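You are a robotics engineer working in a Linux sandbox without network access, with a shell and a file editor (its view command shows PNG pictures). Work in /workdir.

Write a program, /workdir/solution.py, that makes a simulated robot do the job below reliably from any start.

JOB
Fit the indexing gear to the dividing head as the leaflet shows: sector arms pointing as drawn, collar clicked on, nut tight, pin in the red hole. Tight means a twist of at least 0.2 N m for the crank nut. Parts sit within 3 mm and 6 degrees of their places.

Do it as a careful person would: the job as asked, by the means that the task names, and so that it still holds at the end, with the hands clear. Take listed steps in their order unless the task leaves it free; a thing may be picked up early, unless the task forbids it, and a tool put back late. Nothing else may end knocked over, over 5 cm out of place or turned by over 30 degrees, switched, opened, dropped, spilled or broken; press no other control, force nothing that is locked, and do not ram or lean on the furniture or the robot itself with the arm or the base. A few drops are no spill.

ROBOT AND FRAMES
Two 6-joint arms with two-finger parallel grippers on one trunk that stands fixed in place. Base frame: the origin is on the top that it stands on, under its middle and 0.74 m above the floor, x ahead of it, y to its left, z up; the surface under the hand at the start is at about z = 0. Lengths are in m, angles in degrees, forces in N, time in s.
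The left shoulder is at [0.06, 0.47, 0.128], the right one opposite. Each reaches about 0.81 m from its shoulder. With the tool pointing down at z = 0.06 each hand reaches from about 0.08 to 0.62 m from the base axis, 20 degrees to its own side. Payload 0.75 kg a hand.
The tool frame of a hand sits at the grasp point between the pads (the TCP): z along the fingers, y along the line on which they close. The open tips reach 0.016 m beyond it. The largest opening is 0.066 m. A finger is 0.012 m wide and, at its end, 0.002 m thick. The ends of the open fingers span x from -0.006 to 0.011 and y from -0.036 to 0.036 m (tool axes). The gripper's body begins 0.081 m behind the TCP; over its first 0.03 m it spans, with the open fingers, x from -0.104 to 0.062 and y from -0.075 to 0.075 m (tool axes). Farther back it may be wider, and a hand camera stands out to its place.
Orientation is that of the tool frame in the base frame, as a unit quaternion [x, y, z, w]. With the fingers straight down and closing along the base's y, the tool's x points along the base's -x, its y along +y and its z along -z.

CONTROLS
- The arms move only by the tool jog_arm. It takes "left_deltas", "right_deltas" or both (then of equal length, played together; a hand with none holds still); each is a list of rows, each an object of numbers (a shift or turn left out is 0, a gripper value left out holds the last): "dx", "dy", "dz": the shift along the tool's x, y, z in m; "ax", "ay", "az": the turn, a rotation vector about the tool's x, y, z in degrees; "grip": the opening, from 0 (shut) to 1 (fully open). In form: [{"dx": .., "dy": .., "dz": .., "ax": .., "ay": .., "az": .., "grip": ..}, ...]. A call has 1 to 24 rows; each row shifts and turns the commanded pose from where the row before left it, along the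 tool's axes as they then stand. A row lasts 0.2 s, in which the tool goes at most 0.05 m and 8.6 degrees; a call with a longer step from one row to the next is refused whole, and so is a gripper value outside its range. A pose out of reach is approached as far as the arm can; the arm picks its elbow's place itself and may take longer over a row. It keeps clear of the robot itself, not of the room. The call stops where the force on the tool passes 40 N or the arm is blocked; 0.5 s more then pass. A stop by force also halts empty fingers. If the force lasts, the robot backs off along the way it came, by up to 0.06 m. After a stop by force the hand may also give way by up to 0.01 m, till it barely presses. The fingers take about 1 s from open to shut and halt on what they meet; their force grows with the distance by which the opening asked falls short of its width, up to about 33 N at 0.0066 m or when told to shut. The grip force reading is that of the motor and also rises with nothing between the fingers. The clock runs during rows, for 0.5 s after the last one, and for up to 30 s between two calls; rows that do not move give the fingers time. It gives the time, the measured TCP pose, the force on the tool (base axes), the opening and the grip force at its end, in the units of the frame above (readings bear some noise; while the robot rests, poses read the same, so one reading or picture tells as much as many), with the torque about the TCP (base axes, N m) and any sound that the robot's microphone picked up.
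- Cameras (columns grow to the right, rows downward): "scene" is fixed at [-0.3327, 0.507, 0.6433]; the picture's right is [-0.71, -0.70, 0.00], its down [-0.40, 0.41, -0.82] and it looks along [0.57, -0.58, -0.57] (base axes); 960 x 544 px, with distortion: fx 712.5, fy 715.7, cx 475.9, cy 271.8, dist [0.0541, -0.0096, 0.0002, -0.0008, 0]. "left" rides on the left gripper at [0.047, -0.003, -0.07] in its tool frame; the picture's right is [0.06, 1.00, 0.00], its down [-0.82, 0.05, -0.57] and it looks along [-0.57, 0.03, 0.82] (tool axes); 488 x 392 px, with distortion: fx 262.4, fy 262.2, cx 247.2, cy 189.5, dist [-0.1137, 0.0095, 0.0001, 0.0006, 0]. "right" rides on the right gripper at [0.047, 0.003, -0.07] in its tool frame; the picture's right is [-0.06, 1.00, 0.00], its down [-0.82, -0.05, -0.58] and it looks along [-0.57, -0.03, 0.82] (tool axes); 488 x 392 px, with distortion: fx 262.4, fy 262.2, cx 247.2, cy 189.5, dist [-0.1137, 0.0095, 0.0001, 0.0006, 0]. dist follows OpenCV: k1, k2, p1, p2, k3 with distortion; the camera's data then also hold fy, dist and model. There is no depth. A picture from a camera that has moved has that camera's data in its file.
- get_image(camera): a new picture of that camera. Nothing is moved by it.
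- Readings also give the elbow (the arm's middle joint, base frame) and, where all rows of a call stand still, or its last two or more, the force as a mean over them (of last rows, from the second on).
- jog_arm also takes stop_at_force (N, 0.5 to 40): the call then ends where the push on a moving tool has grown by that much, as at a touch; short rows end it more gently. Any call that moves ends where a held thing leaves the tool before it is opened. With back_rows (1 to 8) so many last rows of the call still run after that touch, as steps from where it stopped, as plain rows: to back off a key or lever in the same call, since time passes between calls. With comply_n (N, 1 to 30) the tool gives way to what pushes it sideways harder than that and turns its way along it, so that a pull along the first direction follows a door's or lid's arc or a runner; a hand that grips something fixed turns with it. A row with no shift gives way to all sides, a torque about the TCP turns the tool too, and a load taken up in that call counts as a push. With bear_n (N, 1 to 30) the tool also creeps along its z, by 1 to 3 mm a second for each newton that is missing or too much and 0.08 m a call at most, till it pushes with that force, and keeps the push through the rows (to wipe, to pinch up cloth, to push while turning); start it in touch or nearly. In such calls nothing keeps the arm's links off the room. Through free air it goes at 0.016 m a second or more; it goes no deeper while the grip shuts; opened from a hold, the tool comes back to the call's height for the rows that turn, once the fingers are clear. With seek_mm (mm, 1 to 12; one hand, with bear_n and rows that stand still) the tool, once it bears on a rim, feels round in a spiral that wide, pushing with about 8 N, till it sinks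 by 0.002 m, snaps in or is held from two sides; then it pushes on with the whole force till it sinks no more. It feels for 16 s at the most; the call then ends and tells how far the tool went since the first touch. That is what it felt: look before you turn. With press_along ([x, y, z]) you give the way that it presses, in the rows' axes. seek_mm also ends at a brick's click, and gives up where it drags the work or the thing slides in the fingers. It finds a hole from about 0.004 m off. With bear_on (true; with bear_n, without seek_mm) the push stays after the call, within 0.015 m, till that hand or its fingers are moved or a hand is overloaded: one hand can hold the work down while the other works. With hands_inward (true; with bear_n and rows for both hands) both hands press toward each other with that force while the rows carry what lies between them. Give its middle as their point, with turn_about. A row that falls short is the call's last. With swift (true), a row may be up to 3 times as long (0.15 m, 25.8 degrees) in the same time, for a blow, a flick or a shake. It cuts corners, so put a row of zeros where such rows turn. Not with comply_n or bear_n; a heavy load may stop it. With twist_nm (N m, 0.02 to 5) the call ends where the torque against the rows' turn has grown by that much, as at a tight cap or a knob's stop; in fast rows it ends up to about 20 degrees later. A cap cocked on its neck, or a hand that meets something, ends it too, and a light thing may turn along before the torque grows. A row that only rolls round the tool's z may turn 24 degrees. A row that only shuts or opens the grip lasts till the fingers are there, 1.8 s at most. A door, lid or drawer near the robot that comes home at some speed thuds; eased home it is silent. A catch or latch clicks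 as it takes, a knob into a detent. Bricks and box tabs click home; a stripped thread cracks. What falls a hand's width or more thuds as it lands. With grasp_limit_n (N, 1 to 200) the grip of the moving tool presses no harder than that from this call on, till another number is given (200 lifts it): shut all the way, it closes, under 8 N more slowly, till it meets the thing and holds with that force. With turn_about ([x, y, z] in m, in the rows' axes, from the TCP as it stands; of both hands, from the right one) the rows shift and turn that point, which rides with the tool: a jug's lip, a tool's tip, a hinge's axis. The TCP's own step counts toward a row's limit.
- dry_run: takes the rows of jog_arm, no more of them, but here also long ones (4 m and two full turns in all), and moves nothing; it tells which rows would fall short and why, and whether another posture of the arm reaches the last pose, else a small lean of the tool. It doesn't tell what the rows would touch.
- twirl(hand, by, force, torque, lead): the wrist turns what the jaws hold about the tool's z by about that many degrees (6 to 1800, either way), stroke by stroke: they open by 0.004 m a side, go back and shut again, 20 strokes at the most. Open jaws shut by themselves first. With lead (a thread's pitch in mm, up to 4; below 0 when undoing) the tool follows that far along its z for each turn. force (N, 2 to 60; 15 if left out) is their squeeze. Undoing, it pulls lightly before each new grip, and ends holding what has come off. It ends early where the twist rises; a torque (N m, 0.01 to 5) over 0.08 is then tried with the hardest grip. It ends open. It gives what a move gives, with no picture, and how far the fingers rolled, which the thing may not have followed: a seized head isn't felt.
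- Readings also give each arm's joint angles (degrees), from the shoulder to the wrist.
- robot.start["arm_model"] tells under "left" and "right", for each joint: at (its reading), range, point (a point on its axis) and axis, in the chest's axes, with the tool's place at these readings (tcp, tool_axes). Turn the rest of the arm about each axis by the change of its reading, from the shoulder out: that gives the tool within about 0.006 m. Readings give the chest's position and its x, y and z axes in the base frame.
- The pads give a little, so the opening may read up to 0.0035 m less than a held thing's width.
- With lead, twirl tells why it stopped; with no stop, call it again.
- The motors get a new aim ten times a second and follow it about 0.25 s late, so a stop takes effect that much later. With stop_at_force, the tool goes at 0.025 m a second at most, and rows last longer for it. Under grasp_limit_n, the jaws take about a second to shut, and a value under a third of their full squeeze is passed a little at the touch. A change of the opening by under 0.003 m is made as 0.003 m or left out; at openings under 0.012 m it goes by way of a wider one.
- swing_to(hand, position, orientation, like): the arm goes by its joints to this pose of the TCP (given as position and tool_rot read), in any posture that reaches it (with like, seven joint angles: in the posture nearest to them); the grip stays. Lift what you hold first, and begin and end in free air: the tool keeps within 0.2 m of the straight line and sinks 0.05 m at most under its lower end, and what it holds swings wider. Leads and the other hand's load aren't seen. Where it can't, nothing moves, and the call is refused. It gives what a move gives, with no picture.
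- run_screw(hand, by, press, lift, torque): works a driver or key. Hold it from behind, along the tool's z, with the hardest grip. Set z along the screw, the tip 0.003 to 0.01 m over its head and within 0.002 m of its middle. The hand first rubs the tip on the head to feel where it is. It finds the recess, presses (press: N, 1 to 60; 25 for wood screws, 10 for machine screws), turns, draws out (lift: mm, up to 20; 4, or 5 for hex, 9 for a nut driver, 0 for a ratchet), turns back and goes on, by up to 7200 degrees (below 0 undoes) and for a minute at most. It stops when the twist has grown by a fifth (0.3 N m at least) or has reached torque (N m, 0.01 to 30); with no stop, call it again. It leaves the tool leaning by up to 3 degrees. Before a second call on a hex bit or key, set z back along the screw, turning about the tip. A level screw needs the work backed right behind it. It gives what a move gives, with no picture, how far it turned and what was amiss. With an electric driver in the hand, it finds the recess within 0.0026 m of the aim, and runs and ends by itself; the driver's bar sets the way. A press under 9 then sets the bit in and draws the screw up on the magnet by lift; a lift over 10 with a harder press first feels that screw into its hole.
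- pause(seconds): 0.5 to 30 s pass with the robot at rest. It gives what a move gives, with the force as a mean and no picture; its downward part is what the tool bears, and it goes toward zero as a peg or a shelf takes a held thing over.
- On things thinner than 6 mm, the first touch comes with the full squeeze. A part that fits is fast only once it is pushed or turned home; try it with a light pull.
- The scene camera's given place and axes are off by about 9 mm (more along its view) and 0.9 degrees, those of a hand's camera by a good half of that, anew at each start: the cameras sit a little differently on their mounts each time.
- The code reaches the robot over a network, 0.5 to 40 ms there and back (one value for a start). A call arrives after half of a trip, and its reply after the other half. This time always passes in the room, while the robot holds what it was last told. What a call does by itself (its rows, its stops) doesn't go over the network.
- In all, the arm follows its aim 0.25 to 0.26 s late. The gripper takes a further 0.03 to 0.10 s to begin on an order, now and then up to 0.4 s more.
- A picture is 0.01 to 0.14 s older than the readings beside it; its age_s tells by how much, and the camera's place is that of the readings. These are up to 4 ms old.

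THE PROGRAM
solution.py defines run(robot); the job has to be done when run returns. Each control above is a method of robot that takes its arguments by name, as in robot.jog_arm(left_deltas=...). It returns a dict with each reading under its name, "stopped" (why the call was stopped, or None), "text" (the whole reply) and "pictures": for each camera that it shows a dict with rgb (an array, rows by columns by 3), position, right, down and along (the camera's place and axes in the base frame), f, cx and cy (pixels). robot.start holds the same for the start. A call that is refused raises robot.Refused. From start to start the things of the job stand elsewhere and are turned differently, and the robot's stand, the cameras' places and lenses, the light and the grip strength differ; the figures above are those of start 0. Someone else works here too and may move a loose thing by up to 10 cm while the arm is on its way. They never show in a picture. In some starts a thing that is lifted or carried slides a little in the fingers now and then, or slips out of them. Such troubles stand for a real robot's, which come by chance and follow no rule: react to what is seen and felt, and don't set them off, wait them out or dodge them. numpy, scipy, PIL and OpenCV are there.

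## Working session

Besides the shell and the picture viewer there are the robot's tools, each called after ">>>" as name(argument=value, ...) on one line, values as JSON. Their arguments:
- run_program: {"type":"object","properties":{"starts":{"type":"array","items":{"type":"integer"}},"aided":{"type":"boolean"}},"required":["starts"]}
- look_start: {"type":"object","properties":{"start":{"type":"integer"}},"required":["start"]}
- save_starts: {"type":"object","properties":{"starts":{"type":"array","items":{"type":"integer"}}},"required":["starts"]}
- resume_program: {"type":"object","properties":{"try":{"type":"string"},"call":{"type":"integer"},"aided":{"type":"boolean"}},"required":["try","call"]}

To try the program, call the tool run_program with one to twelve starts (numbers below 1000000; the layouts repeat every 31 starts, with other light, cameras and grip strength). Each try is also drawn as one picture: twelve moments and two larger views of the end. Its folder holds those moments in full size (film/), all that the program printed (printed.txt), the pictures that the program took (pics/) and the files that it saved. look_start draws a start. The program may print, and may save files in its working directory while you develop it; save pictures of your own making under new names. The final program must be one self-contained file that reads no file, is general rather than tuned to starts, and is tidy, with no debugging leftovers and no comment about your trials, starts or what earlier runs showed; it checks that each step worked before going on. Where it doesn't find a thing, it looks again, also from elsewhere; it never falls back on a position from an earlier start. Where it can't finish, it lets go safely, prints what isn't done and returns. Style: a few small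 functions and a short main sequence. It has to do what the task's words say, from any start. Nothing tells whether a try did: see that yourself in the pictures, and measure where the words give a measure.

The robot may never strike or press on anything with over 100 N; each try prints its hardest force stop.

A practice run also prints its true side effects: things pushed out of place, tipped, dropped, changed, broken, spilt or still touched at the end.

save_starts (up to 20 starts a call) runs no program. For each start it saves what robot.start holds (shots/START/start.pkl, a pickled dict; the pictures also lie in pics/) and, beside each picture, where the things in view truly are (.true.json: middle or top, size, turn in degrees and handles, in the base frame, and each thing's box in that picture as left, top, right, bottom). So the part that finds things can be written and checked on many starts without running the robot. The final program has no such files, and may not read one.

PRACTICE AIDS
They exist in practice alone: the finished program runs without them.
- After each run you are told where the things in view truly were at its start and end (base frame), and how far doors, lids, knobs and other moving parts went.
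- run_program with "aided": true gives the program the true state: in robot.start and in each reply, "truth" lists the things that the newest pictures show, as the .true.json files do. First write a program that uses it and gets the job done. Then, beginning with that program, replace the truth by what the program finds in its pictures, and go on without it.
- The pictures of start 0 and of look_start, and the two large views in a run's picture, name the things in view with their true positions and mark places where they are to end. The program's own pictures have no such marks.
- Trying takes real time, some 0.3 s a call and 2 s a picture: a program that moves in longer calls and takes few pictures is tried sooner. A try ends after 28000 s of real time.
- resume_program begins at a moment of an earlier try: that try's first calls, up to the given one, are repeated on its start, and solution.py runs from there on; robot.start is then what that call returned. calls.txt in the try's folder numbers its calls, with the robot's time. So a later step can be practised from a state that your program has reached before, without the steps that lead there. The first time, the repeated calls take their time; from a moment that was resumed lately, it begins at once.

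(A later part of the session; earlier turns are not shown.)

```bash
cd /workdir && cat src/50_arm.py src/55_room.py src/60_bench.py
```

```text
# ---------------------------------------------------------------- moving an arm

def camera_pose(picture):
    T = pose(*1000 * np.array(picture["position"]))
    T[:3, :3] = Rotation.from_matrix(np.c_[picture["right"], picture["down"], picture["along"]]).as_matrix()
    return T


def row(A, B):
    """The jog row from tool pose A to B."""
    step = gap(pose(), inverse(A) @ B) / (1000, 1000, 1000, 1, 1, 1)
    return dict(zip(("dx", "dy", "dz", "ax", "ay", "az"), step.tolist()))


class Arm:
    """One arm. Friction gives each joint some play about a sag, so its aim has to lead where it is to go."""

    def __init__(self, robot, side):
        self.robot, self.side, self.sign = robot, side, 1 if side == "left" else -1
        self.given_mount = inverse(self.tool(robot.start)) @ camera_pose(robot.start["pictures"][side])
        self.linkage = Linkage(SHOULDER * (1, self.sign, 1), pose(*-TIP) @ self.given_mount)
        self.replies = ""
        self.take_in(robot.start)
        self.aim, self.sag = self.q, np.zeros(6)
        self.part, self.held, self.traces, self.is_shut = None, None, {}, False

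    def tool(self, reply):
        turn = Rotation.from_quat(reply[self.side + "_tool_rot"]).as_rotvec(degrees=True)
        return pose(*1000 * np.array(reply[self.side + "_position"]), *turn)

    def take_in(self, reply):
        self.q = self.linkage.backward(self.tool(reply))
        self.width = 1000 * reply[self.side + "_gripper_width"]
        self.twist = reply[self.side + "_ft_torque"][2]
        self.replies += reply["text"]

    @property
    def tips(self):
        return self.linkage.tips(self.q)

    def jog(self, rows, **options):
        for first in range(0, len(rows), 24):
            reply = self.robot.jog_arm(**{self.side + "_deltas": rows[first:first + 24]}, **options)
            self.take_in(reply)
            if self.part:
                self.traces[self.part] = self.tips @ self.held
            if reply["stopped"] or "out of reach" in reply["text"]:
                if DEBUG: print('  stop', np.round(self.q), np.round(self.aim))
                self.aim, self.sag = self.q, np.zeros(6)
                if self.part and "left the tool" in reply["text"]:
                    name, self.part = self.part.name, None
                    raise Trouble(f"the {name} slipped out of the fingers")
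                return False
        return True

    def aim_at(self, *aims, pace=40, swing=8, **options):
        """Leads the aim along straight lines; tells whether it got there without a stop."""
        way = [self.linkage.forward(self.aim)]
        for aim in aims:
            way += list(self.linkage.line(self.aim, aim, pace, swing)[1:])
            self.aim = aim
        return self.jog([row(A, B) for A, B in zip(way, way[1:])] + [{"dz": 0}], **options)

    def step(self, T, pace=40):
        """One move toward a pose of the fingertips; the play is taken up first, so that they set off straight."""
        before, goal = self.q, self.linkage.readings(T)
        way, play = np.clip((goal - before) / (0.08, 0.25, 0.35, 0.3, 0.3, 0.3), -1, 1), self.linkage.play(goal)
        lead = np.abs(way) * self.sag + way * play + (1 - np.abs(way)) * (self.aim - before)
        if not self.aim_at(before + lead, goal + lead, pace=pace):
            raise Trouble(f"the {self.side} arm was stopped on its way")
        lag, moved = self.aim - self.q, self.q - before
        self.sag += np.clip(np.abs(moved) - 0.2, 0, 0.7) * (lag - np.sign(moved) * play - self.sag)
        self.sag += 0.7 * (np.clip(self.sag, lag - play, lag + play) - self.sag)

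    def settle(self, T, within=0.5, tries=8):
        for _ in range(tries):
            if length(gap(self.tips, T) * (1, 1, 0.5, 0.3, 0.3, 0.3)) < within:
                break
            self.step(T, 15)
            if DEBUG > 1: print("    settle", np.round(gap(self.tips, T), 2))

    def descend(self, T, heights=(8, 4, 0)):
        """Comes down in stages, so that the joints' play stays taken up on one side."""
        for height in heights:
            self.step(nudged(T, z=height), 3)
            if DEBUG > 1: print("    descend", height, gap(self.tips, T))

    def push(self, A, B, **options):
        """Moves the aim on as from pose A to B, wherever the fingers are held up."""
        return self.aim_at(self.aim + self.linkage.readings(B) - self.linkage.readings(A), pace=3, swing=3, **options)

    def relax(self):
        """Puts the aim in the middle of the joints' play, so that the hand neither creeps nor pulls."""
        self.aim_at(self.q + self.sag)

    def press(self, force, rows=10, **options):
        """Bears straight down with a force."""
        self.jog([{"dz": 0}] * rows, bear_n=force, press_along=(-self.tips[2, :3]).tolist(), **options)
        self.aim = self.q

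    def roll(self, to, swing=8, **options):
        """Turns the wrist alone; tells whether it got there without a stop."""
        return self.aim_at(np.r_[self.aim[:5], to], swing=swing, **options)

    def rise(self, height, backward=False):
        start = self.tips
        for z in [z for z in (3, 10) if z < height] + [height]:
            self.step(start @ pose(z=-z) if backward else nudged(start, z=z), 10 if z > 10 else 4)
            if DEBUG and z == 3: print("  rise", gap(start, self.tips)[:3])

    def grip(self, width):
        self.is_shut = width == 0
        self.jog([{"grip": min(float(width) / OPEN, 1)}, {"dz": 0}])

    def let_go(self, by):
        self.part = None
        if self.is_shut:
            self.grip(self.width + by)

    def look(self):
        picture = self.robot.get_image(camera=self.side)["pictures"][self.side]
        self.q = self.linkage.backward(camera_pose(picture) @ inverse(self.given_mount))
        return HandView(picture, self.linkage, self.q, self.width)


# ---------------------------------------------------------------- keeping clear

JOINT_RANGE = np.array([(-150, -60, 25, -160, 16, -168), (150, 62, 170, 160, 121, 168)])
ROBOT_BODY = [([Prism(53, 0, 70), Prism(34, 70, 114)], pose()), ([Prism(23, 0, 500)], pose(z=100, ry=-20)),
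              *(([Prism(114, 0, 84), Prism(80, 84, 170)], pose(60, y)) for y in (-470, 470))]
ELBOW_ROOM = 595
FINGER_BALLS = np.array([(0, 1.5, -4, 4), (-1, 3.5, -13, 7), (-2, 6, -27, 12), (-4, 11, -48, 19), (-4, 13, -78, 23)])
HAND_BALLS = np.array([*product((-27, -11, 5, 21), np.linspace(-69, 69, 9), (-103, -119), [7]),
                       (45, 0, -94, 17), (-52, 0, -140, 22), (-90, 0, -131, 31), (-3, 0, -155, 36)])


def balls(arm, q, width):
    """Balls (x, y, z, radius) that cover the fingers, what they hold, the hand and the forearm."""
    hand = np.vstack([HAND_BALLS, *((FINGER_BALLS + (0, width / 2, 0, 0)) * (1, side, 1, 1) for side in (-1, 1))])
    for prism in (prism for prism in arm.part.shape if not prism.hole) if arm.part else ():
        rim = carry(arm.held, [(x, y, prism.foot + 2) for x, y in prism.points[::8]])
        hand = np.vstack([hand, np.c_[rim, np.full(len(rim), 2)]])
    hand[:, :3] = carry(arm.linkage.tips(q), hand[:, :3])
    forearm = np.linspace(carry(arm.linkage.forward(q), (0, 0, -HAND)), arm.linkage.elbow(q), 6)
    return np.vstack([hand, np.c_[forearm, [48, 42, 38, 32, 32, 22]]])


def clearance(arm, q, width, obstacles):
    """The least distance of the arm from the obstacles, the bench and the walls; far below zero out of range."""
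    if (q < JOINT_RANGE[0]).any() or (q > JOINT_RANGE[1]).any():
        return -1000
    centres, radii = np.split(balls(arm, q, width), [3], axis=1)
    distance = (ELBOW_ROOM - np.abs(centres[:, 1])) / 2.5 + radii[:, 0]
    distance[:len(HAND_BALLS)] = np.minimum(distance, centres[:, 2])[:len(HAND_BALLS)]
    # The controller keeps off the robot's body by the joint readings, errors and all.
    misread = arm.linkage.tips(q) @ inverse(arm.linkage.forward(q) @ pose(*TIP))
    for shape, T in obstacles + [(shape, misread @ T) for shape, T in ROBOT_BODY]:
        local = carry(inverse(T), centres)
        distance = np.min([distance] + [prism.outside(local) for prism in shape if not prism.hole], 0)
    return (distance - radii[:, 0]).min()


# ---------------------------------------------------------------- the bench and what lies on it

SURVEY = [(290, 330, 160, 40, 10), (110, 200, 100, 60, -12), (60, 150, 150, 10, 10), (220, 130, 180, 30, 5),
          (110, 30, 150, 0, 10), (250, 20, 160, -10, -5), (210, 150, 150, -90, 10), (160, 230, 70, -60, 10),
          (270, 320, 170, -100, 10), (220, 70, 160, -170, 10), (90, 200, 135, -200, 5), (300, 300, 150, -180, -5)]
PARKING, OPEN_GROUND = np.array([300, 420, 170]), np.array([250, 160])
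HOVER = 38


def around(T, radius):
    x, y = np.int32(T[:2, 3])
    return x - radius, x + radius, y - radius, y + radius


def along(arm, *route):
    """The poses that the fingertips pass on a route."""
    q = [arm.linkage.readings(T) for T in route]
    return (arm.linkage.tips(arm.linkage.backward(T)) for a, b in zip(q, q[1:]) for T in arm.linkage.line(a, b, 15))


class Bench:
    """The two arms, and what they know of the things between them."""

    def __init__(self, robot):
        self.arms = [Arm(robot, "left"), Arm(robot, "right")]
        self.fixtures, self.places, self.spots, self.failed = list(ROBOT_BODY), {}, [], []
        self.fitted, self.askew, self.busy = {HEAD: HEAD.shape}, {}, self.arms[0]
        self.head = self.leaflet = None

    @property
    def stack(self):
        """The shape of the head with all that is fitted to it."""
        return sum(self.fitted.values(), [])

    def survey(self):
        """Pictures of the whole bench from both hands."""
        views = []
        for arm in self.arms:
            self.park(self.other(arm))
            arm.rise(max(150 - arm.tips[2, 3], 0))
            arm.grip(OPEN)
            for x, y, z, turn, tilt in SURVEY:
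                arm.step(down(x, y * arm.sign, z, turn * arm.sign, tilt))
                views.append(arm.look())
        return views

    def get_bearings(self):
        views = self.survey()
        if DEBUG: keep_survey(views)
        for linkage in (arm.linkage for arm in self.arms):
            linkage.mount = find_mount(linkage.mount, [view.picture for view in views if view.linkage is linkage])
        views = [HandView(view.picture, view.linkage, view.q, OPEN) for view in views]
        calibrate(views)
        head = search(views, HEAD)
        if head is None:
            raise Trouble("the dividing head was not found")
        self.head, self.leaflet = turned_to_nose(views, head), find_leaflet(views)
        views = without_drawings(views, self.leaflet)
        self.fixtures += [(HEAD_BULK, self.head), (LEAFLET, self.leaflet)]
        self.fixtures += [(BLOCK.shape, T)] if (T := search(views, BLOCK)) is not None else []
        self.spots = bare_spots(views)
        self.places = {part: T for part in PARTS if (T := search(views, part)) is not None}

    def things(self, besides=None):
        loose = [(part.shape, T) for part, T in self.places.items() if part is not besides]
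        return loose if self.head is None or besides is HEAD else loose + [(self.stack, self.head)]

    def room(self, arm, T, width, besides=None):
        return clearance(arm, arm.linkage.readings(T), width, self.fixtures + self.things(besides))

    def other(self, arm):
        return self.arms[arm is self.arms[0]]

    def park(self, arm):
        goal = down(*PARKING * (1, arm.sign, 1))
        if length(gap(arm.tips, goal)) > 30:
            self.go(arm, goal)

    def route(self, arm, goal):
        """A clear way up, across and down, if need be by open ground; None if there is none."""
        def vias(T, z):
            above = nudged(T, z=max(z - T[2, 3], 0))
            aside = nudged(above, *OPEN_GROUND * (1, arm.sign) - T[:2, 3])
            return [above], [aside], [above, aside]

        def has_room(T, margin):
            near_ends = min(room - 3 + length(gap(end, T)[:2]) * max(margin, 12) / 100 for end, room in ends)
            return self.room(arm, T, arm.width) > min(margin, near_ends)

        ends = [(T, self.room(arm, T, arm.width)) for T in (arm.tips, goal)]
        routes = [[arm.tips, *out, *back[::-1], goal]
                  for z in (50, 80, 109, 135, 170) for out, back in product(vias(arm.tips, z), vias(goal, z))]
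        return next((route for margin in (24, 13, 3) for route in routes
                     if all(has_room(T, margin) for T in along(arm, *route))), None)

    def go(self, arm, goal):
        """Moves along a clear way; the less room there is, the slower."""
        route = self.route(arm, goal)
        if route is None:
            raise Trouble(f"the {arm.side} arm has no clear way")
        for T in route[1:]:
            if length(gap(arm.tips, T)) > 3:
                room = min(self.room(arm, between, arm.width) for between in along(arm, arm.tips, T))
                arm.step(T, np.clip(room, 12, 20 if arm.part else 40))

    def reach(self, arm, goal):
        self.park(self.other(arm))
        self.busy = arm
        self.go(arm, goal)

    def ease(self, arm, T, width, besides=None):
        """How well an arm gets at a pose: the room that it has, less for strain and if it has failed there."""
        q, reach = arm.linkage.readings(T), length((T[:3, 3] - arm.linkage.shoulder)[:2])
        strain = abs(reach - 350) / 100 + abs(q[5]) / 150 + (180 - lean(T)) / 4
        strain += max(12 - np.abs(q - JOINT_RANGE).min(), 0) / 4
        strain += 1000 * any(arm is own and length(gap(T, tried)) < 25 for own, tried in self.failed)
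        return np.minimum(self.room(arm, T, width, besides), (3, 6, 12)).sum() - strain

    def easiest(self, arm, poses, width):
        return max(poses, key=lambda T: self.ease(arm, T, width))
```

```bash
cd /workdir && cat src/70_take.py; cat dev/tight.py dev/d.py dev/drop.py dev/m1.py dev/k.sh
```

```text
# ---------------------------------------------------------------- taking a part

TURNS = range(0, 360, 15)
SEATS = {PLATE: pose(z=56.5), GOLD: pose(z=61.5, rz=-45), BLACK: pose(z=65, rz=-135), COLLAR: pose(z=70),
         CRANK: pose(z=78), NUT: pose(z=86), PIN: pose(40, 0, 98)}
# The heights over its seat at which a part may catch on an edge of the spindle, the crank or the plate.
RIMS = {PLATE: [38.5], GOLD: [33.5, 7], BLACK: [30, 3.5], COLLAR: [25, 7.5], CRANK: [17, 7.5], NUT: [9],
        PIN: [29, 21, 4.5]}
WIDTHS = {PLATE: 36, GOLD: 38, BLACK: 38, COLLAR: 34, CRANK: 25.5, NUT: 25.5, PIN: 15}
RESTS = {PLATE: [Prism(43, -24, -6)], **dict.fromkeys((GOLD, BLACK), [Prism(box(-22, 44, -14, 14, 1), -16, -6)])}
# The plate is wider than the jaws open: one finger goes into its bore and one onto its rim.
# The black arm is taken askew, so that no finger comes down on the gold arm's pointer.
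# The lying pin is taken aslant from behind, so that the hand can stand it upright and still see its tip.
GRASPS = {PLATE: [pose(rz=a) @ down(0, y, -3.7) for a in TURNS for y in (-28.6, 28.6)],
          GOLD: [down(0, 0, -0.5, a) for a in (0, 180, 45, 135, 225, 315)],
          BLACK: [down(0, 0, -0.5, a) for a in (45, 135, 225, 315)],
          COLLAR: [down(0, 0, 2.5, a) for a in TURNS],
          CRANK: [down(2, 0, 2, a) for a in (0, 180)],
          NUT: [down(0, 0, 4, a) for a in TURNS],
          PIN: [pose(ry=-90) @ down(0, 0, 0, 180, -28) @ pose(z=4.5)]}
# A part that cannot be taken like that is first pinched at one of these places and laid down elsewhere.
PINCHES = {PLATE: [pose(z=6) @ grasp for grasp in GRASPS[PLATE]],
           **dict.fromkeys((GOLD, BLACK), [down(0, 0, 2, a) for a in TURNS if abs(a % 180 - 90) > 30]),
           COLLAR: [down(0, 0, 4, a) for a in TURNS],
           CRANK: [down(x, 0, 4, a) for x in (2, 17) for a in (0, 180)],
           NUT: [down(0, 0, 8.5, a) for a in TURNS],
           PIN: [pose(ry=-90) @ down(0, y, 0, a) for a in (0, 180, -15, 15, 165, 195) for y in (0, -3, 3)]}
LEANS = [pose(rx=aside) @ pose(ry=tilt) for aside in (0, -9, 9) for tilt in range(-50, 51, 10)]


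def opening(part):
    return WIDTHS[part] + 12


def overturned(part, T):
    return T @ pose(z=part.face, rx=180)


def is_at_rest(part, T):
    return any(length(T[2, :3] - rest[2, :3]) < 0.09 and abs(T[2, 3] - rest[2, 3]) < 4 for rest in part.rests)


def makeshifts(part, place):
    """Grasps from above for a part that lies anyhow, with the fingertips kept out of the bench."""
    corners = list(product((-5, 5), (-WIDTHS[part] / 2 - 3, WIDTHS[part] / 2 + 3), [0]))
    for pinch, leaning in product(PINCHES[part], LEANS):
        T = place @ pinch
        T = T @ pose(ry=np.degrees(np.arctan2(-T[2, 0], -T[2, 2]))) @ leaning
        T = T @ pose(4 * T[2, 0], 0, 5)
        too_low = -carry(T, corners)[:, 2].min()
        if too_low < 4:
            yield inverse(place) @ nudged(T, z=max(too_low, 0))


def choose_grasp(bench, part):
    """The best arm and grasp for a part, and whether that grasp will do to put it on."""
    def ease(arm, grasp):
        return bench.ease(arm, place @ grasp, opening(part), part)

    def at_seat(arm, grasp):
        return 0 if part.is_round else bench.ease(arm, nudged(bench.head @ SEATS[part] @ grasp, z=45), OPEN)

    def righting(arm, grasp):
        return 0 if part is PLATE else min(lean(part.rests[-1] @ grasp) - 130, 0) * 0.6

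    place = bench.places[part]
    proper = [pose(z=max(-0.3 - (place @ grasp)[2, 3], 0)) @ grasp for grasp in GRASPS[part]]
    choices = [(proper, at_seat, 7)] if is_at_rest(part, place) else []
    for grasps, use, needed in choices + [(list(makeshifts(part, place)), righting, -6)]:
        ranked = sorted(product(bench.arms, grasps), key=lambda choice: -ease(*choice) - use(*choice))
        for arm, grasp in ranked[:1]:
            if bench.room(arm, place @ grasp, opening(part), part) > needed and ease(arm, grasp) > -500:
                return arm, grasp, use is at_seat
    bench.busy.traces[part], bench.failed = bench.places.pop(part), []
    raise Trouble(f"no hand has room to take the {part.name}")


def close_in(bench, arm, part, grasp):
    """Brings the open fingers round a part under the camera's eye."""
    bench.reach(arm, nudged(bench.places[part] @ grasp, z=HOVER))
    arm.grip(opening(part))
    spread = (3, 3, 0.2, 0.5, 0.5, 3) + np.array([0, 0, 2, 1, 1, 0]) * ((180 - lean(arm.tips)) / 50) ** 2
    for height in (24, 16, 12):
        view = arm.look()
        T, share = fit([view], part.shape, bench.places[part], spread, screens=bench.things(part))
        if DEBUG: print("  close", note(part.name, view, [(part.shape, T)]), gap(bench.places[part], T), round(share, 2))
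        if share < enough(part):
            arm.traces[part] = bench.places.pop(part)
            bench.failed.pop()
            raise Trouble(f"the {part.name} is not where it was")
        bench.places[part] = T
        arm.descend(T @ grasp, [height])
    arm.descend(T @ grasp, (5, 0))
    arm.settle(T @ grasp, 1.2, 3)


def clasp(arm, part, within=6):
    arm.grip(0)
    if abs(arm.width - WIDTHS[part]) > within:
        raise Trouble(f"the fingers missed the {part.name}")


def take(bench, part):
    """Picks a part up; tells whether it is held so that it can be put on."""
    arm, grasp, is_proper = choose_grasp(bench, part)
    if DEBUG: print("take", part.name, arm.side, is_proper, arm.linkage.readings(bench.places[part] @ grasp), round(180 - lean(bench.places[part] @ grasp)), round(bench.room(arm, bench.places[part] @ grasp, opening(part), part), 1))
    bench.failed.append((arm, bench.places[part] @ grasp))
    close_in(bench, arm, part, grasp)
    place = arm.traces[part] = bench.places.pop(part)
    clasp(arm, part)
    bench.failed.pop()
    bench.fixtures += [(RESTS[part], place)] if part in RESTS and is_at_rest(part, place) else []
    arm.part, arm.held = part, inverse(arm.tips) @ place
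    arm.rise(42)
    return is_proper


def weigh_up(arm, view):
    """Measures how the held part sits in the fingers, in which it may have slid."""
    T, share = fit([view], arm.part.shape, arm.tips @ arm.held, (2, 2, 0.3, 0.5, 0.7, 3), (8, 6, 4, 3, 2, 2))
    if share < enough(arm.part) + 0.1:
        slid = fit([view], arm.part.shape, T, (2, 2, 2, 5, 5, 3), (10, 7, 5, 3, 2, 2))
        if DEBUG: print("  slid", note("slid", view, [(arm.part.shape, slid[0])]), gap(T, slid[0]), round(share, 2), round(slid[1], 2))
        T, share, _ = best([(T, share, 0.15), (*slid, 0)])
    if DEBUG: print("  held", gap(arm.held, inverse(arm.tips) @ T), round(share, 2), round(arm.width, 1))
    if share < enough(arm.part):
        raise Trouble(f"the {arm.part.name} has slipped")
    arm.held = inverse(arm.tips) @ T


def on_bench(part, T):
    """A part's pose, raised or lowered till it just touches the bench."""
    corners = [(x, y, z) for prism in part.shape for x, y in prism.points for z in (prism.foot, prism.top)]
    return nudged(T, z=-carry(T, corners)[:, 2].min())


def spot_for(bench, arm):
    """A pose on the bare bench for the held part, as near upright as the hand can lean."""
    def worth(place):
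        swing = abs(arm.linkage.readings(place @ grasp)[0] - arm.q[0]) / 40
        retaking = bench.ease(arm, place @ again, OPEN) if is_at_rest(part, place) else 0
        return bench.ease(arm, place @ grasp, OPEN) + retaking - swing

    part, grasp, again = arm.part, inverse(arm.held), GRASPS[arm.part][0]
    upright = part.rests[-1] @ grasp
    spots = sorted(bench.spots, key=lambda spot: length(spot - arm.tips[:2, 3]))[:40]
    for tilt in sorted(range(-130, 131, 3), key=abs):
        rest = upright @ (pose(ry=tilt + 1) if abs(upright[2, 1]) < 0.7 else pose(rx=tilt)) @ arm.held
        if lean(rest @ grasp) > 117:
            rest = on_bench(part, rest)
            places = sorted((pose(*spot, rz=a) @ rest for spot in spots for a in TURNS[::2]), key=worth, reverse=True)
            for place in places[:4]:
                if bench.room(arm, place @ grasp, OPEN) > 4 and bench.route(arm, nudged(place @ grasp, z=25)):
                    return place
    raise Trouble(f"there is no room to lay the {part.name} down")


def lay_down(bench, arm):
    part, place = arm.part, spot_for(bench, arm)
    goal = place @ inverse(arm.held)
    goal[2, 3] = max(goal[2, 3], np.abs(goal[2, :2]) @ (5, arm.width / 2))
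    if DEBUG: print("  lay down", place[:3, 3], round(lean(place)), round(180 - lean(goal)), arm.linkage.readings(goal))
    bench.reach(arm, nudged(goal, z=25))
    arm.descend(goal, (10, 4, 0.5))
    arm.let_go(14)
    arm.rise(50, backward=True)
    arm.grip(OPEN)
    T = search([arm.look()], part, around(place, 70)) if is_at_rest(part, place) else None
    if T is not None and is_at_rest(part, T):
        bench.places[part] = T


def hand_over(bench, arm):
    """Passes the plate to the other hand, which takes it by its faces and so can turn it over."""
    def meeting(z, turn):
        slope = pose(220, 0, z, rz=turn * arm.sign) @ pose(ry=45)
        place = slope @ down() @ pose(rz=-heading(inverse(arm.held)) + 180)
        return (arm, place @ inverse(arm.held)), (other, slope @ down(-28, 0, -2.4, 0, -90) @ pose(rz=90))

    other = bench.other(arm)
    (_, offer), (_, pinch) = max((meeting(z, turn) for z in (140, 170, 200) for turn in range(50, 131, 20)),
                                 key=lambda hands: sum(bench.ease(*hand, 36) for hand in hands))
    bench.go(arm, offer)
    arm.settle(offer, 2, 3)
    other.grip(36)
    bench.go(other, pinch @ pose(z=-120))
    for z in (-30, -10, 0):
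        other.settle(pinch @ pose(z=z), 2, 2)
    other.grip(0)
    if DEBUG: print("  hand over", round(other.width, 1), [note("hand", a.look(), [(PLATE.shape, arm.tips @ arm.held)], half=190) for a in (arm, other)])
    if other.width < 1.5:
        other.rise(120, backward=True)
        return
    other.part, other.held, bench.busy = PLATE, inverse(pinch) @ offer @ arm.held, other
    arm.let_go(8)
    arm.rise(100, backward=True)


def is_on_spindle(bench, part, T):
    x, y, z = (inverse(bench.head @ SEATS[part]) @ T)[:3, 3]
    return np.hypot(x, y) < 8 and z < RIMS[part][0]


def put_away(bench, arm):
    """Frees the hand: a part that is on the spindle already stays there, any other is laid down."""
    if arm.part and arm.width > 1.5 and not is_on_spindle(bench, arm.part, arm.tips @ arm.held):
        if arm.part is PLATE and lean(arm.held) < 60:
            hand_over(bench, arm)
        lay_down(bench, bench.busy)
    arm.let_go(10)


def views_round(bench, place, heights):
    """Pictures of a place from up to four sides, by the nearer arm."""
    arm, views = bench.arms[int(place[1, 3] < 0)], []
    for turn in (0, 90, 180, -90):
        spot = bench.easiest(arm, [pose(*place[:2, 3], z, rz=turn + a) @ down(x)
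                                   for z in heights for x in (0, 30, -30, 60, -60) for a in (-20, 20)], OPEN)
        if bench.room(arm, spot, OPEN) > 8:
            bench.reach(arm, spot)
            arm.grip(OPEN)
            views.append(arm.look())
    return without_drawings(views, bench.leaflet)


def which_way_up(views, part, place, last):
    """The pose of a part with much the same outline from both sides, turned over if that is how it lies."""
    if part is NUT and lean(place) < 20:
        level = pose(*place[:2, 3], max(place[2, 3], 0))
        upright, upset = (fit(views, part.shape, T, LEVEL, (4, 3, 2)) for T in (level, overturned(part, level)))
        return best([(*upright, 0), (*upset, 0.1)])[0]
    is_reversed = part is COLLAR and place[:3, 2] @ last[:3, 2] < 0
    if part is PLATE:
        is_reversed = not list(turned_to_mark(views, MARKS[part], place))
    return overturned(part, place) if is_reversed else place


def look_for(bench, part):
    """Finds a part that has fallen or was moved: first near where it last was, then all over the bench."""
    last = bench.busy.traces.get(part, bench.head)
    views = views_round(bench, last, (150, 180))
    place = search(views, part, around(last, 170), has_fallen=True)
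    if place is None:
        views = without_drawings(bench.survey(), bench.leaflet)
        place = search(views, part, has_fallen=True)
    if DEBUG: keep_views(bench, part, views, last, place)
    if place is not None:
        views += views_round(bench, place, place[2, 3] + np.array([70, 100, 130]))
        place = search(views, part, around(place, 70), has_fallen=True)
        if DEBUG: keep_views(bench, part, views, last, place)
    if place is None:
        raise Trouble(f"the {part.name} was not found")
    bench.places[part] = which_way_up(nearest_views(views, place[:3, 3]), part, place, last)


_run=run
def probe(b):
    a=b.busy;z=89.5
    goal=come_down(b,a,[down(0,0,z,t)@pose(TIP[0]) for t in (0,180)],40,(24,16,8,3,0));a.settle(goal,0.9,4);a.relax()
    yaw=lambda:(a.look(),true(b,NUT)[0][1])[1]
    y0=yaw();a.grip(0);a.roll(a.aim[5]-0.6);t0=a.twist;out=[]
    for k in range(5):
        a.roll(a.aim[5]+0.9);out.append((a.twist,yaw()-y0))
    a.roll(a.q[5]);a.grip(40);a.rise(45)
    return f'width {a.width:.0f} t0 {t0} (twist, nut turned) {out}'
def run(robot):
    b=Bench(Spy(robot));b.get_bearings();mark(b,'surveyed');end='OK'
    try:
        for k,p in enumerate(STEPS):
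            fit_part(b,p);check_again(b,{BLACK:[GOLD,BLACK],COLLAR:[GOLD,BLACK],NUT:[GOLD,BLACK,CRANK],PIN:[GOLD,BLACK]}.get(p,[]));mark(b,str(k+1),done=k+1)
        end+=' '+probe(b)
        for a in b.arms: b.park(a)
    except Exception as t:
        import traceback;print(traceback.format_exc());end+=repr(t)
    print(' '*3000);print(end)
DROP=('plate','arm','collar','crank','nut','pin');SEED=0;FRAC=(0.2,0.75);TILT=(20,65)
_bo=bring_over;_done=set()
def bring_over(b,a,*x,**k):
    p=a.part
    if p.name.split()[-1] in DROP and p not in _done:
        _done.add(p);r=np.random.default_rng(int(abs(a.tips[0,3]*1e4))+SEED)
        f=r.uniform(*FRAC);xy=(1-f)*a.tips[:2,3]+f*b.head[:2,3]
        tilt=r.uniform(*TILT)
        T=b.easiest(a,[down(*xy,r.uniform(120,150),t,s*tilt) for t in TURNS for s in (1,-1)],a.width)
        b.go(a,T);print('DROP',p.name,np.round(xy),round(tilt));a.let_go(8);a.grip(0)
        raise Trouble('dropped')
    return _bo(b,a,*x,**k)
def run(robot):
    if 'STATE' in globals(): b,more=restore(Spy(robot))
    else: b=Bench(Spy(robot));b.get_bearings();mark(b,'surveyed');more={}
    end='OK'
    try:
        for k,p in enumerate(STEPS):
            if k>=more.get('done',0):
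                fit_part(b,p)
                check_again(b,{BLACK:[GOLD,BLACK],COLLAR:[GOLD,BLACK],NUT:[GOLD,BLACK,CRANK],PIN:[GOLD,BLACK]}.get(p,[]))
                mark(b,str(k+1),done=k+1)
        for a in b.arms: b.park(a)
    except Exception as t:
        import traceback;print(traceback.format_exc());end=repr(t)
    print(' '*3000);print(end)
# compact trouble log: sh dev/k.sh RUN [from] [lines]
cd /workdir; W=300 sh dev/l.sh $1 "${2:-MARK s}" 2000 | grep -v -E "inspect|peek|peck 0|come down|^dropped|MARK|heard: snap|torque grew" | sed -E 's/(True|False) \[[^]]*\]/\1/; s/(lay down \[[^]]*\] [0-9]+ [0-9]+).*/\1/; s/,\[-?0[^]]*\]\)\]/)/; s/(index|spring) //g; s/crank nut/nut/' | cut -c1-${W:-130} | head -${3:-60}
```

```bash
cd /workdir && cat dev/l.sh dev/n.sh; W=260 sh dev/l.sh 051_start55 "MARK 2" 60 | cut -c1-260
```

```text
# usage: sh dev/l.sh RUN [from-pattern] [lines] [exclude]
cd /workdir; awk -v p="${2:-.}" '$0~p{f=1} f' runs/$1/printed.txt | grep -v -E "^  (${4:-close|head|sight|held|stop|rise}) |^ *$" | sed -E 's/ \(the readings are from after the stop\).*//; s/; the commanded pose.*//; s/, /,/g; s/ +/ /g; s/\.0([],])/\1/g; s/ sector arm//; s/pla\(190,10,59[^)]*\)//; s/col\(190,10,74[^)]*\)//; s/gol\(18.,.,67.-13[3-7],0\)//; s/bla\(18.,..,71.13[3-7],0\)//; s/stopped in .*limit at//' | cut -c1-${W:-170} | head -${3:-30}
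# usage: sh dev/n.sh RUN cols scale numbers...
cd /workdir; r=$1; c=$2; s=$3; shift; shift; shift
python3 - $r $c $s "$@" <<'P'
import sys,cv2,numpy as np,glob
r,c,s=sys.argv[1],int(sys.argv[2]),float(sys.argv[3])
fs=['runs/%s/n%03d.jpg'%(r,int(k)) for k in sys.argv[4:]] or sorted(glob.glob(f'runs/{r}/n*.jpg'))
ims=[cv2.resize(cv2.imread(f),None,fx=s,fy=s,interpolation=cv2.INTER_AREA) for f in fs];c=min(c,len(ims))
ims+=[ims[0]*0]*(-len(ims)%c)
cv2.imwrite('dev/a.png',np.vstack([np.hstack(ims[k:k+c]) for k in range(0,len(ims),c)]))
P
MARK 2 431
take black right True [ 34.7 10.6 117. -4.1 51.6 73. ] 0 11.9
DROP black [ 312. -205.] 28
 [448 jog_arm] heard: thud
dropped
 found black [50,51] ([337,-251,11],121,178) [([0.329,-0.235,0.005],122,179,[-0.001,0.012])]
 found black [52,53] ([337,-250,12],121,179) [([0.329,-0.235,0.005],122,179,[-0.001,0.012])]
take black right False [ 58.3 35.9 93.6 -34.8 91.4 158.3] 50 1.8
 lay down [ 382.8 -393. 18.7] 83 47 [ 40.2 5. 147.5 -95.3 37.5 -28.3]
 found black [57,58] ([372,-381,1],123,0) [([0.366,-0.366,0.006],124,0,[0,0.011])]
 found black [59,60] ([372,-381,2],123,0) [([0.366,-0.366,0.006],124,0,[0,0.011])]
take black right True [ 19. 8.8 123.4 -4.1 46.9 -62.4] 0 25.8
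 peek 65 [0.3,-0.6,0.5,0.2,-0.1,-0.2] [([0.18,0.02,0.071],135,0,[0.065,0.076])]
 inspect black [66,67] [0.3,-0.4,0.8,0.9,-1,0.1] 0.8   
 inspect gold [68,69] [-0.3,0,0,-0,-0,-0.5] 0.79   
 inspect black [70,71] [0.3,-0.6,0,-0,0,0.1] 0.76   
MARK 3 591
take spring collar right True [59.5 47.6 56.4 -4.1 75.1 -2.4] 0 34.1
DROP spring collar [251. 2.] 48
dropped
 inspect spring collar [75,76] [-0,0,0,0,-0,0] 0   
 found spring collar [77] ([421,127,-0],-5,1) [([0.411,0.132,0.004],120,180,[0,0.008])]
 found spring collar [78,79] ([420,127,1],0,0) [([0.411,0.132,0.004],120,180,[0,0.008])]
take spring collar left True [-43.2 35.3 78.4 0.8 70.9 137.6] 0 8.0
 peek 84 [0.4,0.1,0.3,-0.5,-0.5,179.6] [([0.19,0.01,0.074],-151,178,[0.069,0.079])]
 inspect spring collar [85,86] [-0.1,0.1,0.2,-1,-0.6,0] 0.87    
 come down -0.0 0
 inspect spring collar [87,88] [-0.1,0.1,0.1,-1.3,-0.4,0] 0.89    
 come down -0.0 0
 inspect spring collar [89,90] [-0.1,0.1,0.1,-1.4,-0.1,0] 0.89    
take spring collar left False [ -91.8 29.3 90. 54.3 77.1 -113.1] 50 3.3
 lay down [ 79.7 120.6 16.7] 84 44 [-102.9 4.2 146. 100.8 34.2 45.4]
 found spring collar [94,95] ([199,105,-0],-1,0) [([0.191,0.106,0.004],-54,180,[0,0.008])]
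 found spring collar [96,97] ([199,105,0],-2,0) [([0.191,0.106,0.004],-54,180,[0,0.008])]
take spring collar left True [-68.6 18.8 107. 0.8 58.9 23.7] 0 7.5
 [809 jog_arm] stopped in row 6 (left hand): the held thing left the tool
the spring collar slipped out of the fingers
 found spring collar [101,102] ([198,107,0],0,0) [([0.192,0.108,0.045],-54,180,[0.041,0.05])]
 found spring collar [103,104] ([198,108,0],-1,0) [([0.192,0.108,0.045],-54,180,[0.041,0.05])]
take spring collar left False [-68.6 18.7 107.8 0.8 58.2 22.8] 0 6.1
 lay down [ 80. 120. 0.] 0 0 [-86. 13.1 116.6 1.2 54.9 4.2]
take spring collar left True [-86.1 13.1 116. 0.8 55.5 4.9] 0 17.9
 peek 112 [-0.1,0.2,2,0.2,0.4,90.3] [([0.19,0.01,0.075],-52,179,[0.071,0.08])]
 inspect spring collar [113,114] [-0.3,0.1,0,-1.2,-0.3,0] 0.83   
 come down -0.0 0
 inspect spring collar [115,116] [-0,0.3,-0,-1.3,-0.1,0] 0.84   
 come down -0.0 0
 inspect spring collar [117,118] [0,0.2,0.1,-1.1,-0.4,0] 0.83   
take spring collar left False [ -91.8 29.3 90.1 54.3 77.1 -113.3] 50 3.1
 [960 jog_arm] stopped in row 6 (left hand): the held thing left the tool
the spring collar slipped out of the fingers
 inspect spring collar [122,123] [1,-2,4.7,-0.1,-1.1,0] 0.73   col(188,9,78|-59,154)
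 come down 2.7 0
 inspect spring collar [124,125] [0.3,-1.4,4.1,1.8,-3.2,0] 0.64   col(188,10,78|-65,158)
 come down 2.5 0
 inspect spring collar [126,127] [0.5,-2.2,5,-3.6,0.3,0] 0.69   col(188,9,78|-63,155)
take spring collar left False [ -91.5 22.3 101. 60.6 63.9 -109.3] 50 7.9
the spring collar is not where it was
 inspect spring collar [129,130] [0.6,-2,4.5,1.6,-2.1,0] 0.7   col(188,9,78|-63,155)
 come down 2.5 0
```

```bash
cd /workdir && W=200 sh dev/l.sh 051_start55 "MARK 2" 200 | tail -n +61 | cut -c1-200; ls runs/051_start55 | head -20
```

```text
 inspect spring collar [131,132] [0.2,-2.1,4.6,-4.4,1.3,0] 0.63   col(188,10,78|-68,155)
 come down 2.6 0
 inspect spring collar [133,134] [0.4,-1.7,4.1,2.1,-1.8,0] 0.66   col(188,9,78|-62,157)
take spring collar left False [-56.5 46.8 58.3 -40.9 107.8 -53.1] 50 6.5
the spring collar is not where it was
 inspect spring collar [136,137] [0.5,-1.8,4.4,0.6,-1.6,0] 0.63   col(188,9,78|-62,157)
 come down 2.5 0
 [1087 jog_arm]  40 N
 inspect spring collar [138,139] [0.7,-1.9,4.5,1.8,-3.1,0] 0.67   col(188,9,78|-63,155)
 come down 2.5 0
 inspect spring collar [140,141] [0.5,-1.9,4.5,1.2,-2.7,0] 0.65   col(188,9,78|-62,156)
take spring collar right False [ 64.8 14.8 113.9 69.5 30.4 -101.7] 50 7.5
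the spring collar is not where it was
 inspect spring collar [143,144] [0.5,-1.7,4.2,2.2,-3.3,-0] 0.65   col(188,9,78|-62,156)
 come down 2.5 0
 inspect spring collar [145,146] [0.1,-2.1,4.2,-3.9,-0.5,0] 0.66   col(188,10,78|-67,155)
 come down 2.5 0
 inspect spring collar [147,148] [-0.5,-2.7,4.4,-3.3,0.6,0] 0.66   col(187,10,78|-74,153)
take spring collar left False [ -91.6 22.1 101.6 60.8 63.8 -109.6] 50 7.2
the spring collar is not where it was
 inspect spring collar [150,151] [-0.4,-2.5,3.8,-1.5,1.8,-0] 0.63   col(187,10,78|-74,153)
 come down 2.5 0
 [1198 jog_arm]  40 N
 inspect spring collar [152,153] [0.6,-2.3,4.7,-4.2,0.4,0] 0.68   col(188,9,78|-82,154)
 come down 2.7 0
 inspect spring collar [154,155] [0.4,-2.2,4.5,-2.2,2.3,-0] 0.65   col(188,9,78|-90,154)
take spring collar left False [ -91.7 23.2 99.6 59.8 65.6 -106.8] 50 7.0
the spring collar is not where it was
Traceback (most recent call last):
 File "solution.py",line 1560,in run
 fit_part(b,p);check_again(b,{BLACK:[GOLD,BLACK],COLLAR:[GOLD,BLACK],NUT:[GOLD,BLACK,CRANK],PIN:[GOLD,BLACK]}.get(p,[]));mark(b,str(k+1),done=k+1)
 ~~~~~~~~^^^^^
 File "solution.py",line 1443,in fit_part
 raise Trouble(f"the {part.name} could not be put on")
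<run_path>.Trouble: the spring collar could not be put on
OKTrouble('the spring collar could not be put on')
calls.txt
film
film.png
look005.pkl
look007.pkl
look036.pkl
look038.pkl
look050.pkl
look052.pkl
look057.pkl
look059.pkl
look077.pkl
look078.pkl
look094.pkl
look096.pkl
look101.pkl
look103.pkl
n000.jpg
n000.pkl
n001.jpg
```

```bash
cd /workdir && grep -n -E "bla\(" runs/051_start63/printed.txt | sed -E 's/.*(inspect [a-z ]+ \[[0-9, ]+\]).*(bla\([^)]*\)).*/\1 \2/' | head -40; echo; grep -n -E "bla\(" runs/051_start67/printed.txt | sed -E 's/.*(inspect [a-z ]+ \[[0-9, ]+\]).*(bla\([^)]*\)).*/\1 \2/' | head -40
```

```text
inspect black sector arm [76, 77] bla(180,19,71|136,0)
inspect gold sector arm [78, 79] bla(180,19,71|136,0)
inspect black sector arm [80, 81] bla(180,19,71|136,0)
inspect spring collar [94, 95] bla(180,19,71|136,0)
inspect spring collar [96, 97] bla(180,19,71|136,0)
inspect spring collar [98, 99] bla(180,19,71|136,0)

inspect black sector arm [62, 63] bla(180,20,71|136,0)
inspect gold sector arm [64, 65] bla(180,20,71|136,0)
inspect black sector arm [66, 67] bla(180,20,71|136,0)
inspect spring collar [80, 81] bla(180,20,71|136,0)
inspect spring collar [82, 83] bla(180,20,71|136,0)
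inspect spring collar [84, 85] bla(180,20,71|136,0)
```

```bash
cd /workdir && ls runs/051_start63 | grep -v -E "^n[0-9]|^look" ; ls runs/051_start63/film; grep -n "inspect" runs/051_start63/printed.txt | cut -c1-330 | tail -32
```

```text
calls.txt
film
film.png
pics
printed.txt
solution.py
state_1.pkl
state_2.pkl
state_3.pkl
state_4.pkl
state_5.pkl
state_6.pkl
state_7.pkl
state_surveyed.pkl
survey.pkl
00_0s.png
01_104s.png
02_169s.png
03_327s.png
04_632s.png
05_874s.png
06_1217s.png
07_1500s.png
08_2050s.png
09_2797s.png
10_3100s.png
11_3542s.png
35:  inspect index plate [19, 20] [-0.3, 0.3, -1.0, 0.2, -0.1, 0.3] 0.97 pla(190,10,59|-90,0)
67:  inspect gold sector arm [36, 37] [-0.2, -0.2, 0.2, -0.2, -0.9, -0.0] 0.84 pla(190,10,59|-90,0) gol(181,0,67|-135,0)
124:  inspect black sector arm [76, 77] [0.2, -0.2, 0.7, 1.0, -0.8, 1.0] 0.77 pla(190,10,59|-90,0) gol(181,0,67|-135,0) bla(180,19,71|136,0)
127:  inspect gold sector arm [78, 79] [-0.5, -0.2, 0.0, -0.0, -0.0, -0.0] 0.75 pla(190,10,59|-90,0) gol(181,0,67|-135,0) bla(180,19,71|136,0)
130:  inspect black sector arm [80, 81] [0.3, -0.3, 0.0, -0.0, 0.0, 1.1] 0.71 pla(190,10,59|-90,0) gol(181,0,67|-135,0) bla(180,19,71|136,0)
155:  inspect spring collar [94, 95] [-0.3, -0.3, -0.2, -2.0, 0.4, 0.0] 0.87 pla(190,10,59|-90,0) gol(181,0,67|-135,0) bla(180,19,71|136,0) col(190,10,74|-125,179)
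160:  inspect spring collar [96, 97] [-0.4, -0.3, -0.1, -1.4, 0.3, 0.0] 0.88 pla(190,10,59|-90,0) gol(181,0,67|-135,0) bla(180,19,71|136,0) col(190,10,74|-125,179)
165:  inspect spring collar [98, 99] [-0.3, -0.3, -0.1, -1.9, 0.4, 0.0] 0.91 pla(190,10,59|-90,0) gol(181,0,67|-135,0) bla(180,19,71|136,0) col(190,10,74|-124,179)
189:  inspect spring collar [112, 113] [-0.1, -0.2, 0.1, -0.8, -0.3, 0.0] 0.95 pla(190,10,59|-90,0) gol(181,0,67|-135,0) col(190,10,74|75,179)
194:  inspect spring collar [114, 115] [-0.1, -0.2, 0.1, -1.1, -0.3, 0.0] 0.96 pla(190,10,59|-90,0) gol(181,0,67|-135,0) col(190,10,74|75,179)
199:  inspect spring collar [116, 117] [-0.3, -0.1, 0.0, -1.2, -0.7, 0.0] 0.9 pla(190,10,59|-90,0) gol(181,0,67|-135,0) col(190,10,74|74,179)
231:  inspect spring collar [137, 138] [-0.1, -0.2, 1.0, -1.0, 0.2, 0.0] 0.9 pla(190,10,59|-90,0) gol(181,0,67|-135,0) col(190,10,75|62,0)
237:  inspect spring collar [139, 140] [-0.2, -0.1, -0.2, -1.1, 0.6, 0.0] 0.83 pla(190,10,59|-90,0) gol(181,0,67|-135,0) col(190,10,74|62,0)
240:  inspect gold sector arm [141, 142] [-0.4, -0.2, 0.0, -0.0, -0.0, -0.0] 0.75 pla(190,10,59|-90,0) gol(181,0,67|-135,0) col(190,10,74|62,0)
243:  inspect black sector arm [143, 144] [0.0, 0.0, 0.0, -0.0, 0.0, 0.0] 0 pla(190,10,59|-90,0) gol(181,0,67|-135,0) col(190,10,74|62,0)
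285:  inspect index crank [163, 164] [-0.1, -0.1, 0.6, 0.9, 1.6, 0.0] 0.91 pla(190,10,59|-90,0) gol(181,0,67|-135,0) cra(190,-8,82|-90,178) col(190,10,74|62,0)
296:  inspect crank nut [168, 169] [-0.0, 0.0, 0.0, 0.0, -0.0, -0.0] 0 pla(190,10,59|-90,0) gol(181,0,67|-135,0) cra(190,-8,82|-90,178) col(190,10,74|62,0)
330:  inspect crank nut [193, 194] [-0.0, -0.0, 7.6, -1.1, -0.2, 0.0] 0.84 pla(190,10,59|-90,0) gol(181,0,67|-135,0) cra(190,-8,82|-90,178) col(190,10,74|62,0) nut(190,10,100|-14,0)
338:  inspect crank nut [195, 196] [0.1, 0.1, 0.2, -1.0, -1.1, 0.0] 0.81 pla(190,10,59|-90,0) gol(181,0,67|-135,0) cra(190,-8,82|-91,180) col(190,10,74|62,0) nut(190,10,93|-18,0)
341:  inspect gold sector arm [197, 198] [-0.6, 0.5, -0.0, 0.0, -0.0, -0.7] 0.72 pla(190,10,59|-90,0) gol(181,0,67|-135,0) cra(190,-8,82|-91,180) col(190,10,74|62,0) nut(190,10,93|-18,0)
344:  inspect black sector arm [199, 200] [0.0, 0.0, 0.0, 0.0, 0.0, -0.0] 0 pla(190,10,59|-90,0) gol(181,0,67|-135,0) cra(190,-8,82|-91,180) col(190,10,74|62,0) nut(190,10,93|-18,0)
348:  inspect index crank [201, 202] [-0.2, -0.1, 0.0, -0.0, -0.0, -1.2] 0.81 pla(190,10,59|-90,0) gol(181,0,67|-135,0) cra(190,-8,82|-91,180) col(190,10,74|62,0) nut(190,10,93|-18,0)
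390:  inspect index pin [221, 222] [-0.5, 0.1, 0.6, -0.0, 0.1, -0.0] 0.92 pla(190,10,59|-90,0) gol(181,0,67|-135,0) cra(190,-8,82|-90,180) pin(190,-30,83|-135,0) col(190,10,74|62,0) nut(190,10,93|-18,0)
393:  inspect gold sector arm [223, 224] [-0.4, 0.2, 0.0, -0.0, -0.0, -0.6] 0.72 pla(190,10,59|-90,0) gol(181,0,67|-135,0) cra(190,-8,82|-90,180) pin(190,-30,83|-135,0) col(190,10,74|62,0) nut(190,10,93|-18,0)
396:  inspect black sector arm [225, 226] [-0.0, -0.0, 0.0, 0.0, -0.0, -0.0] 0 pla(190,10,59|-90,0) gol(181,0,67|-135,0) cra(190,-8,82|-90,180) pin(190,-30,83|-135,0) col(190,10,74|62,0) nut(190,10,93|-18,0)
```

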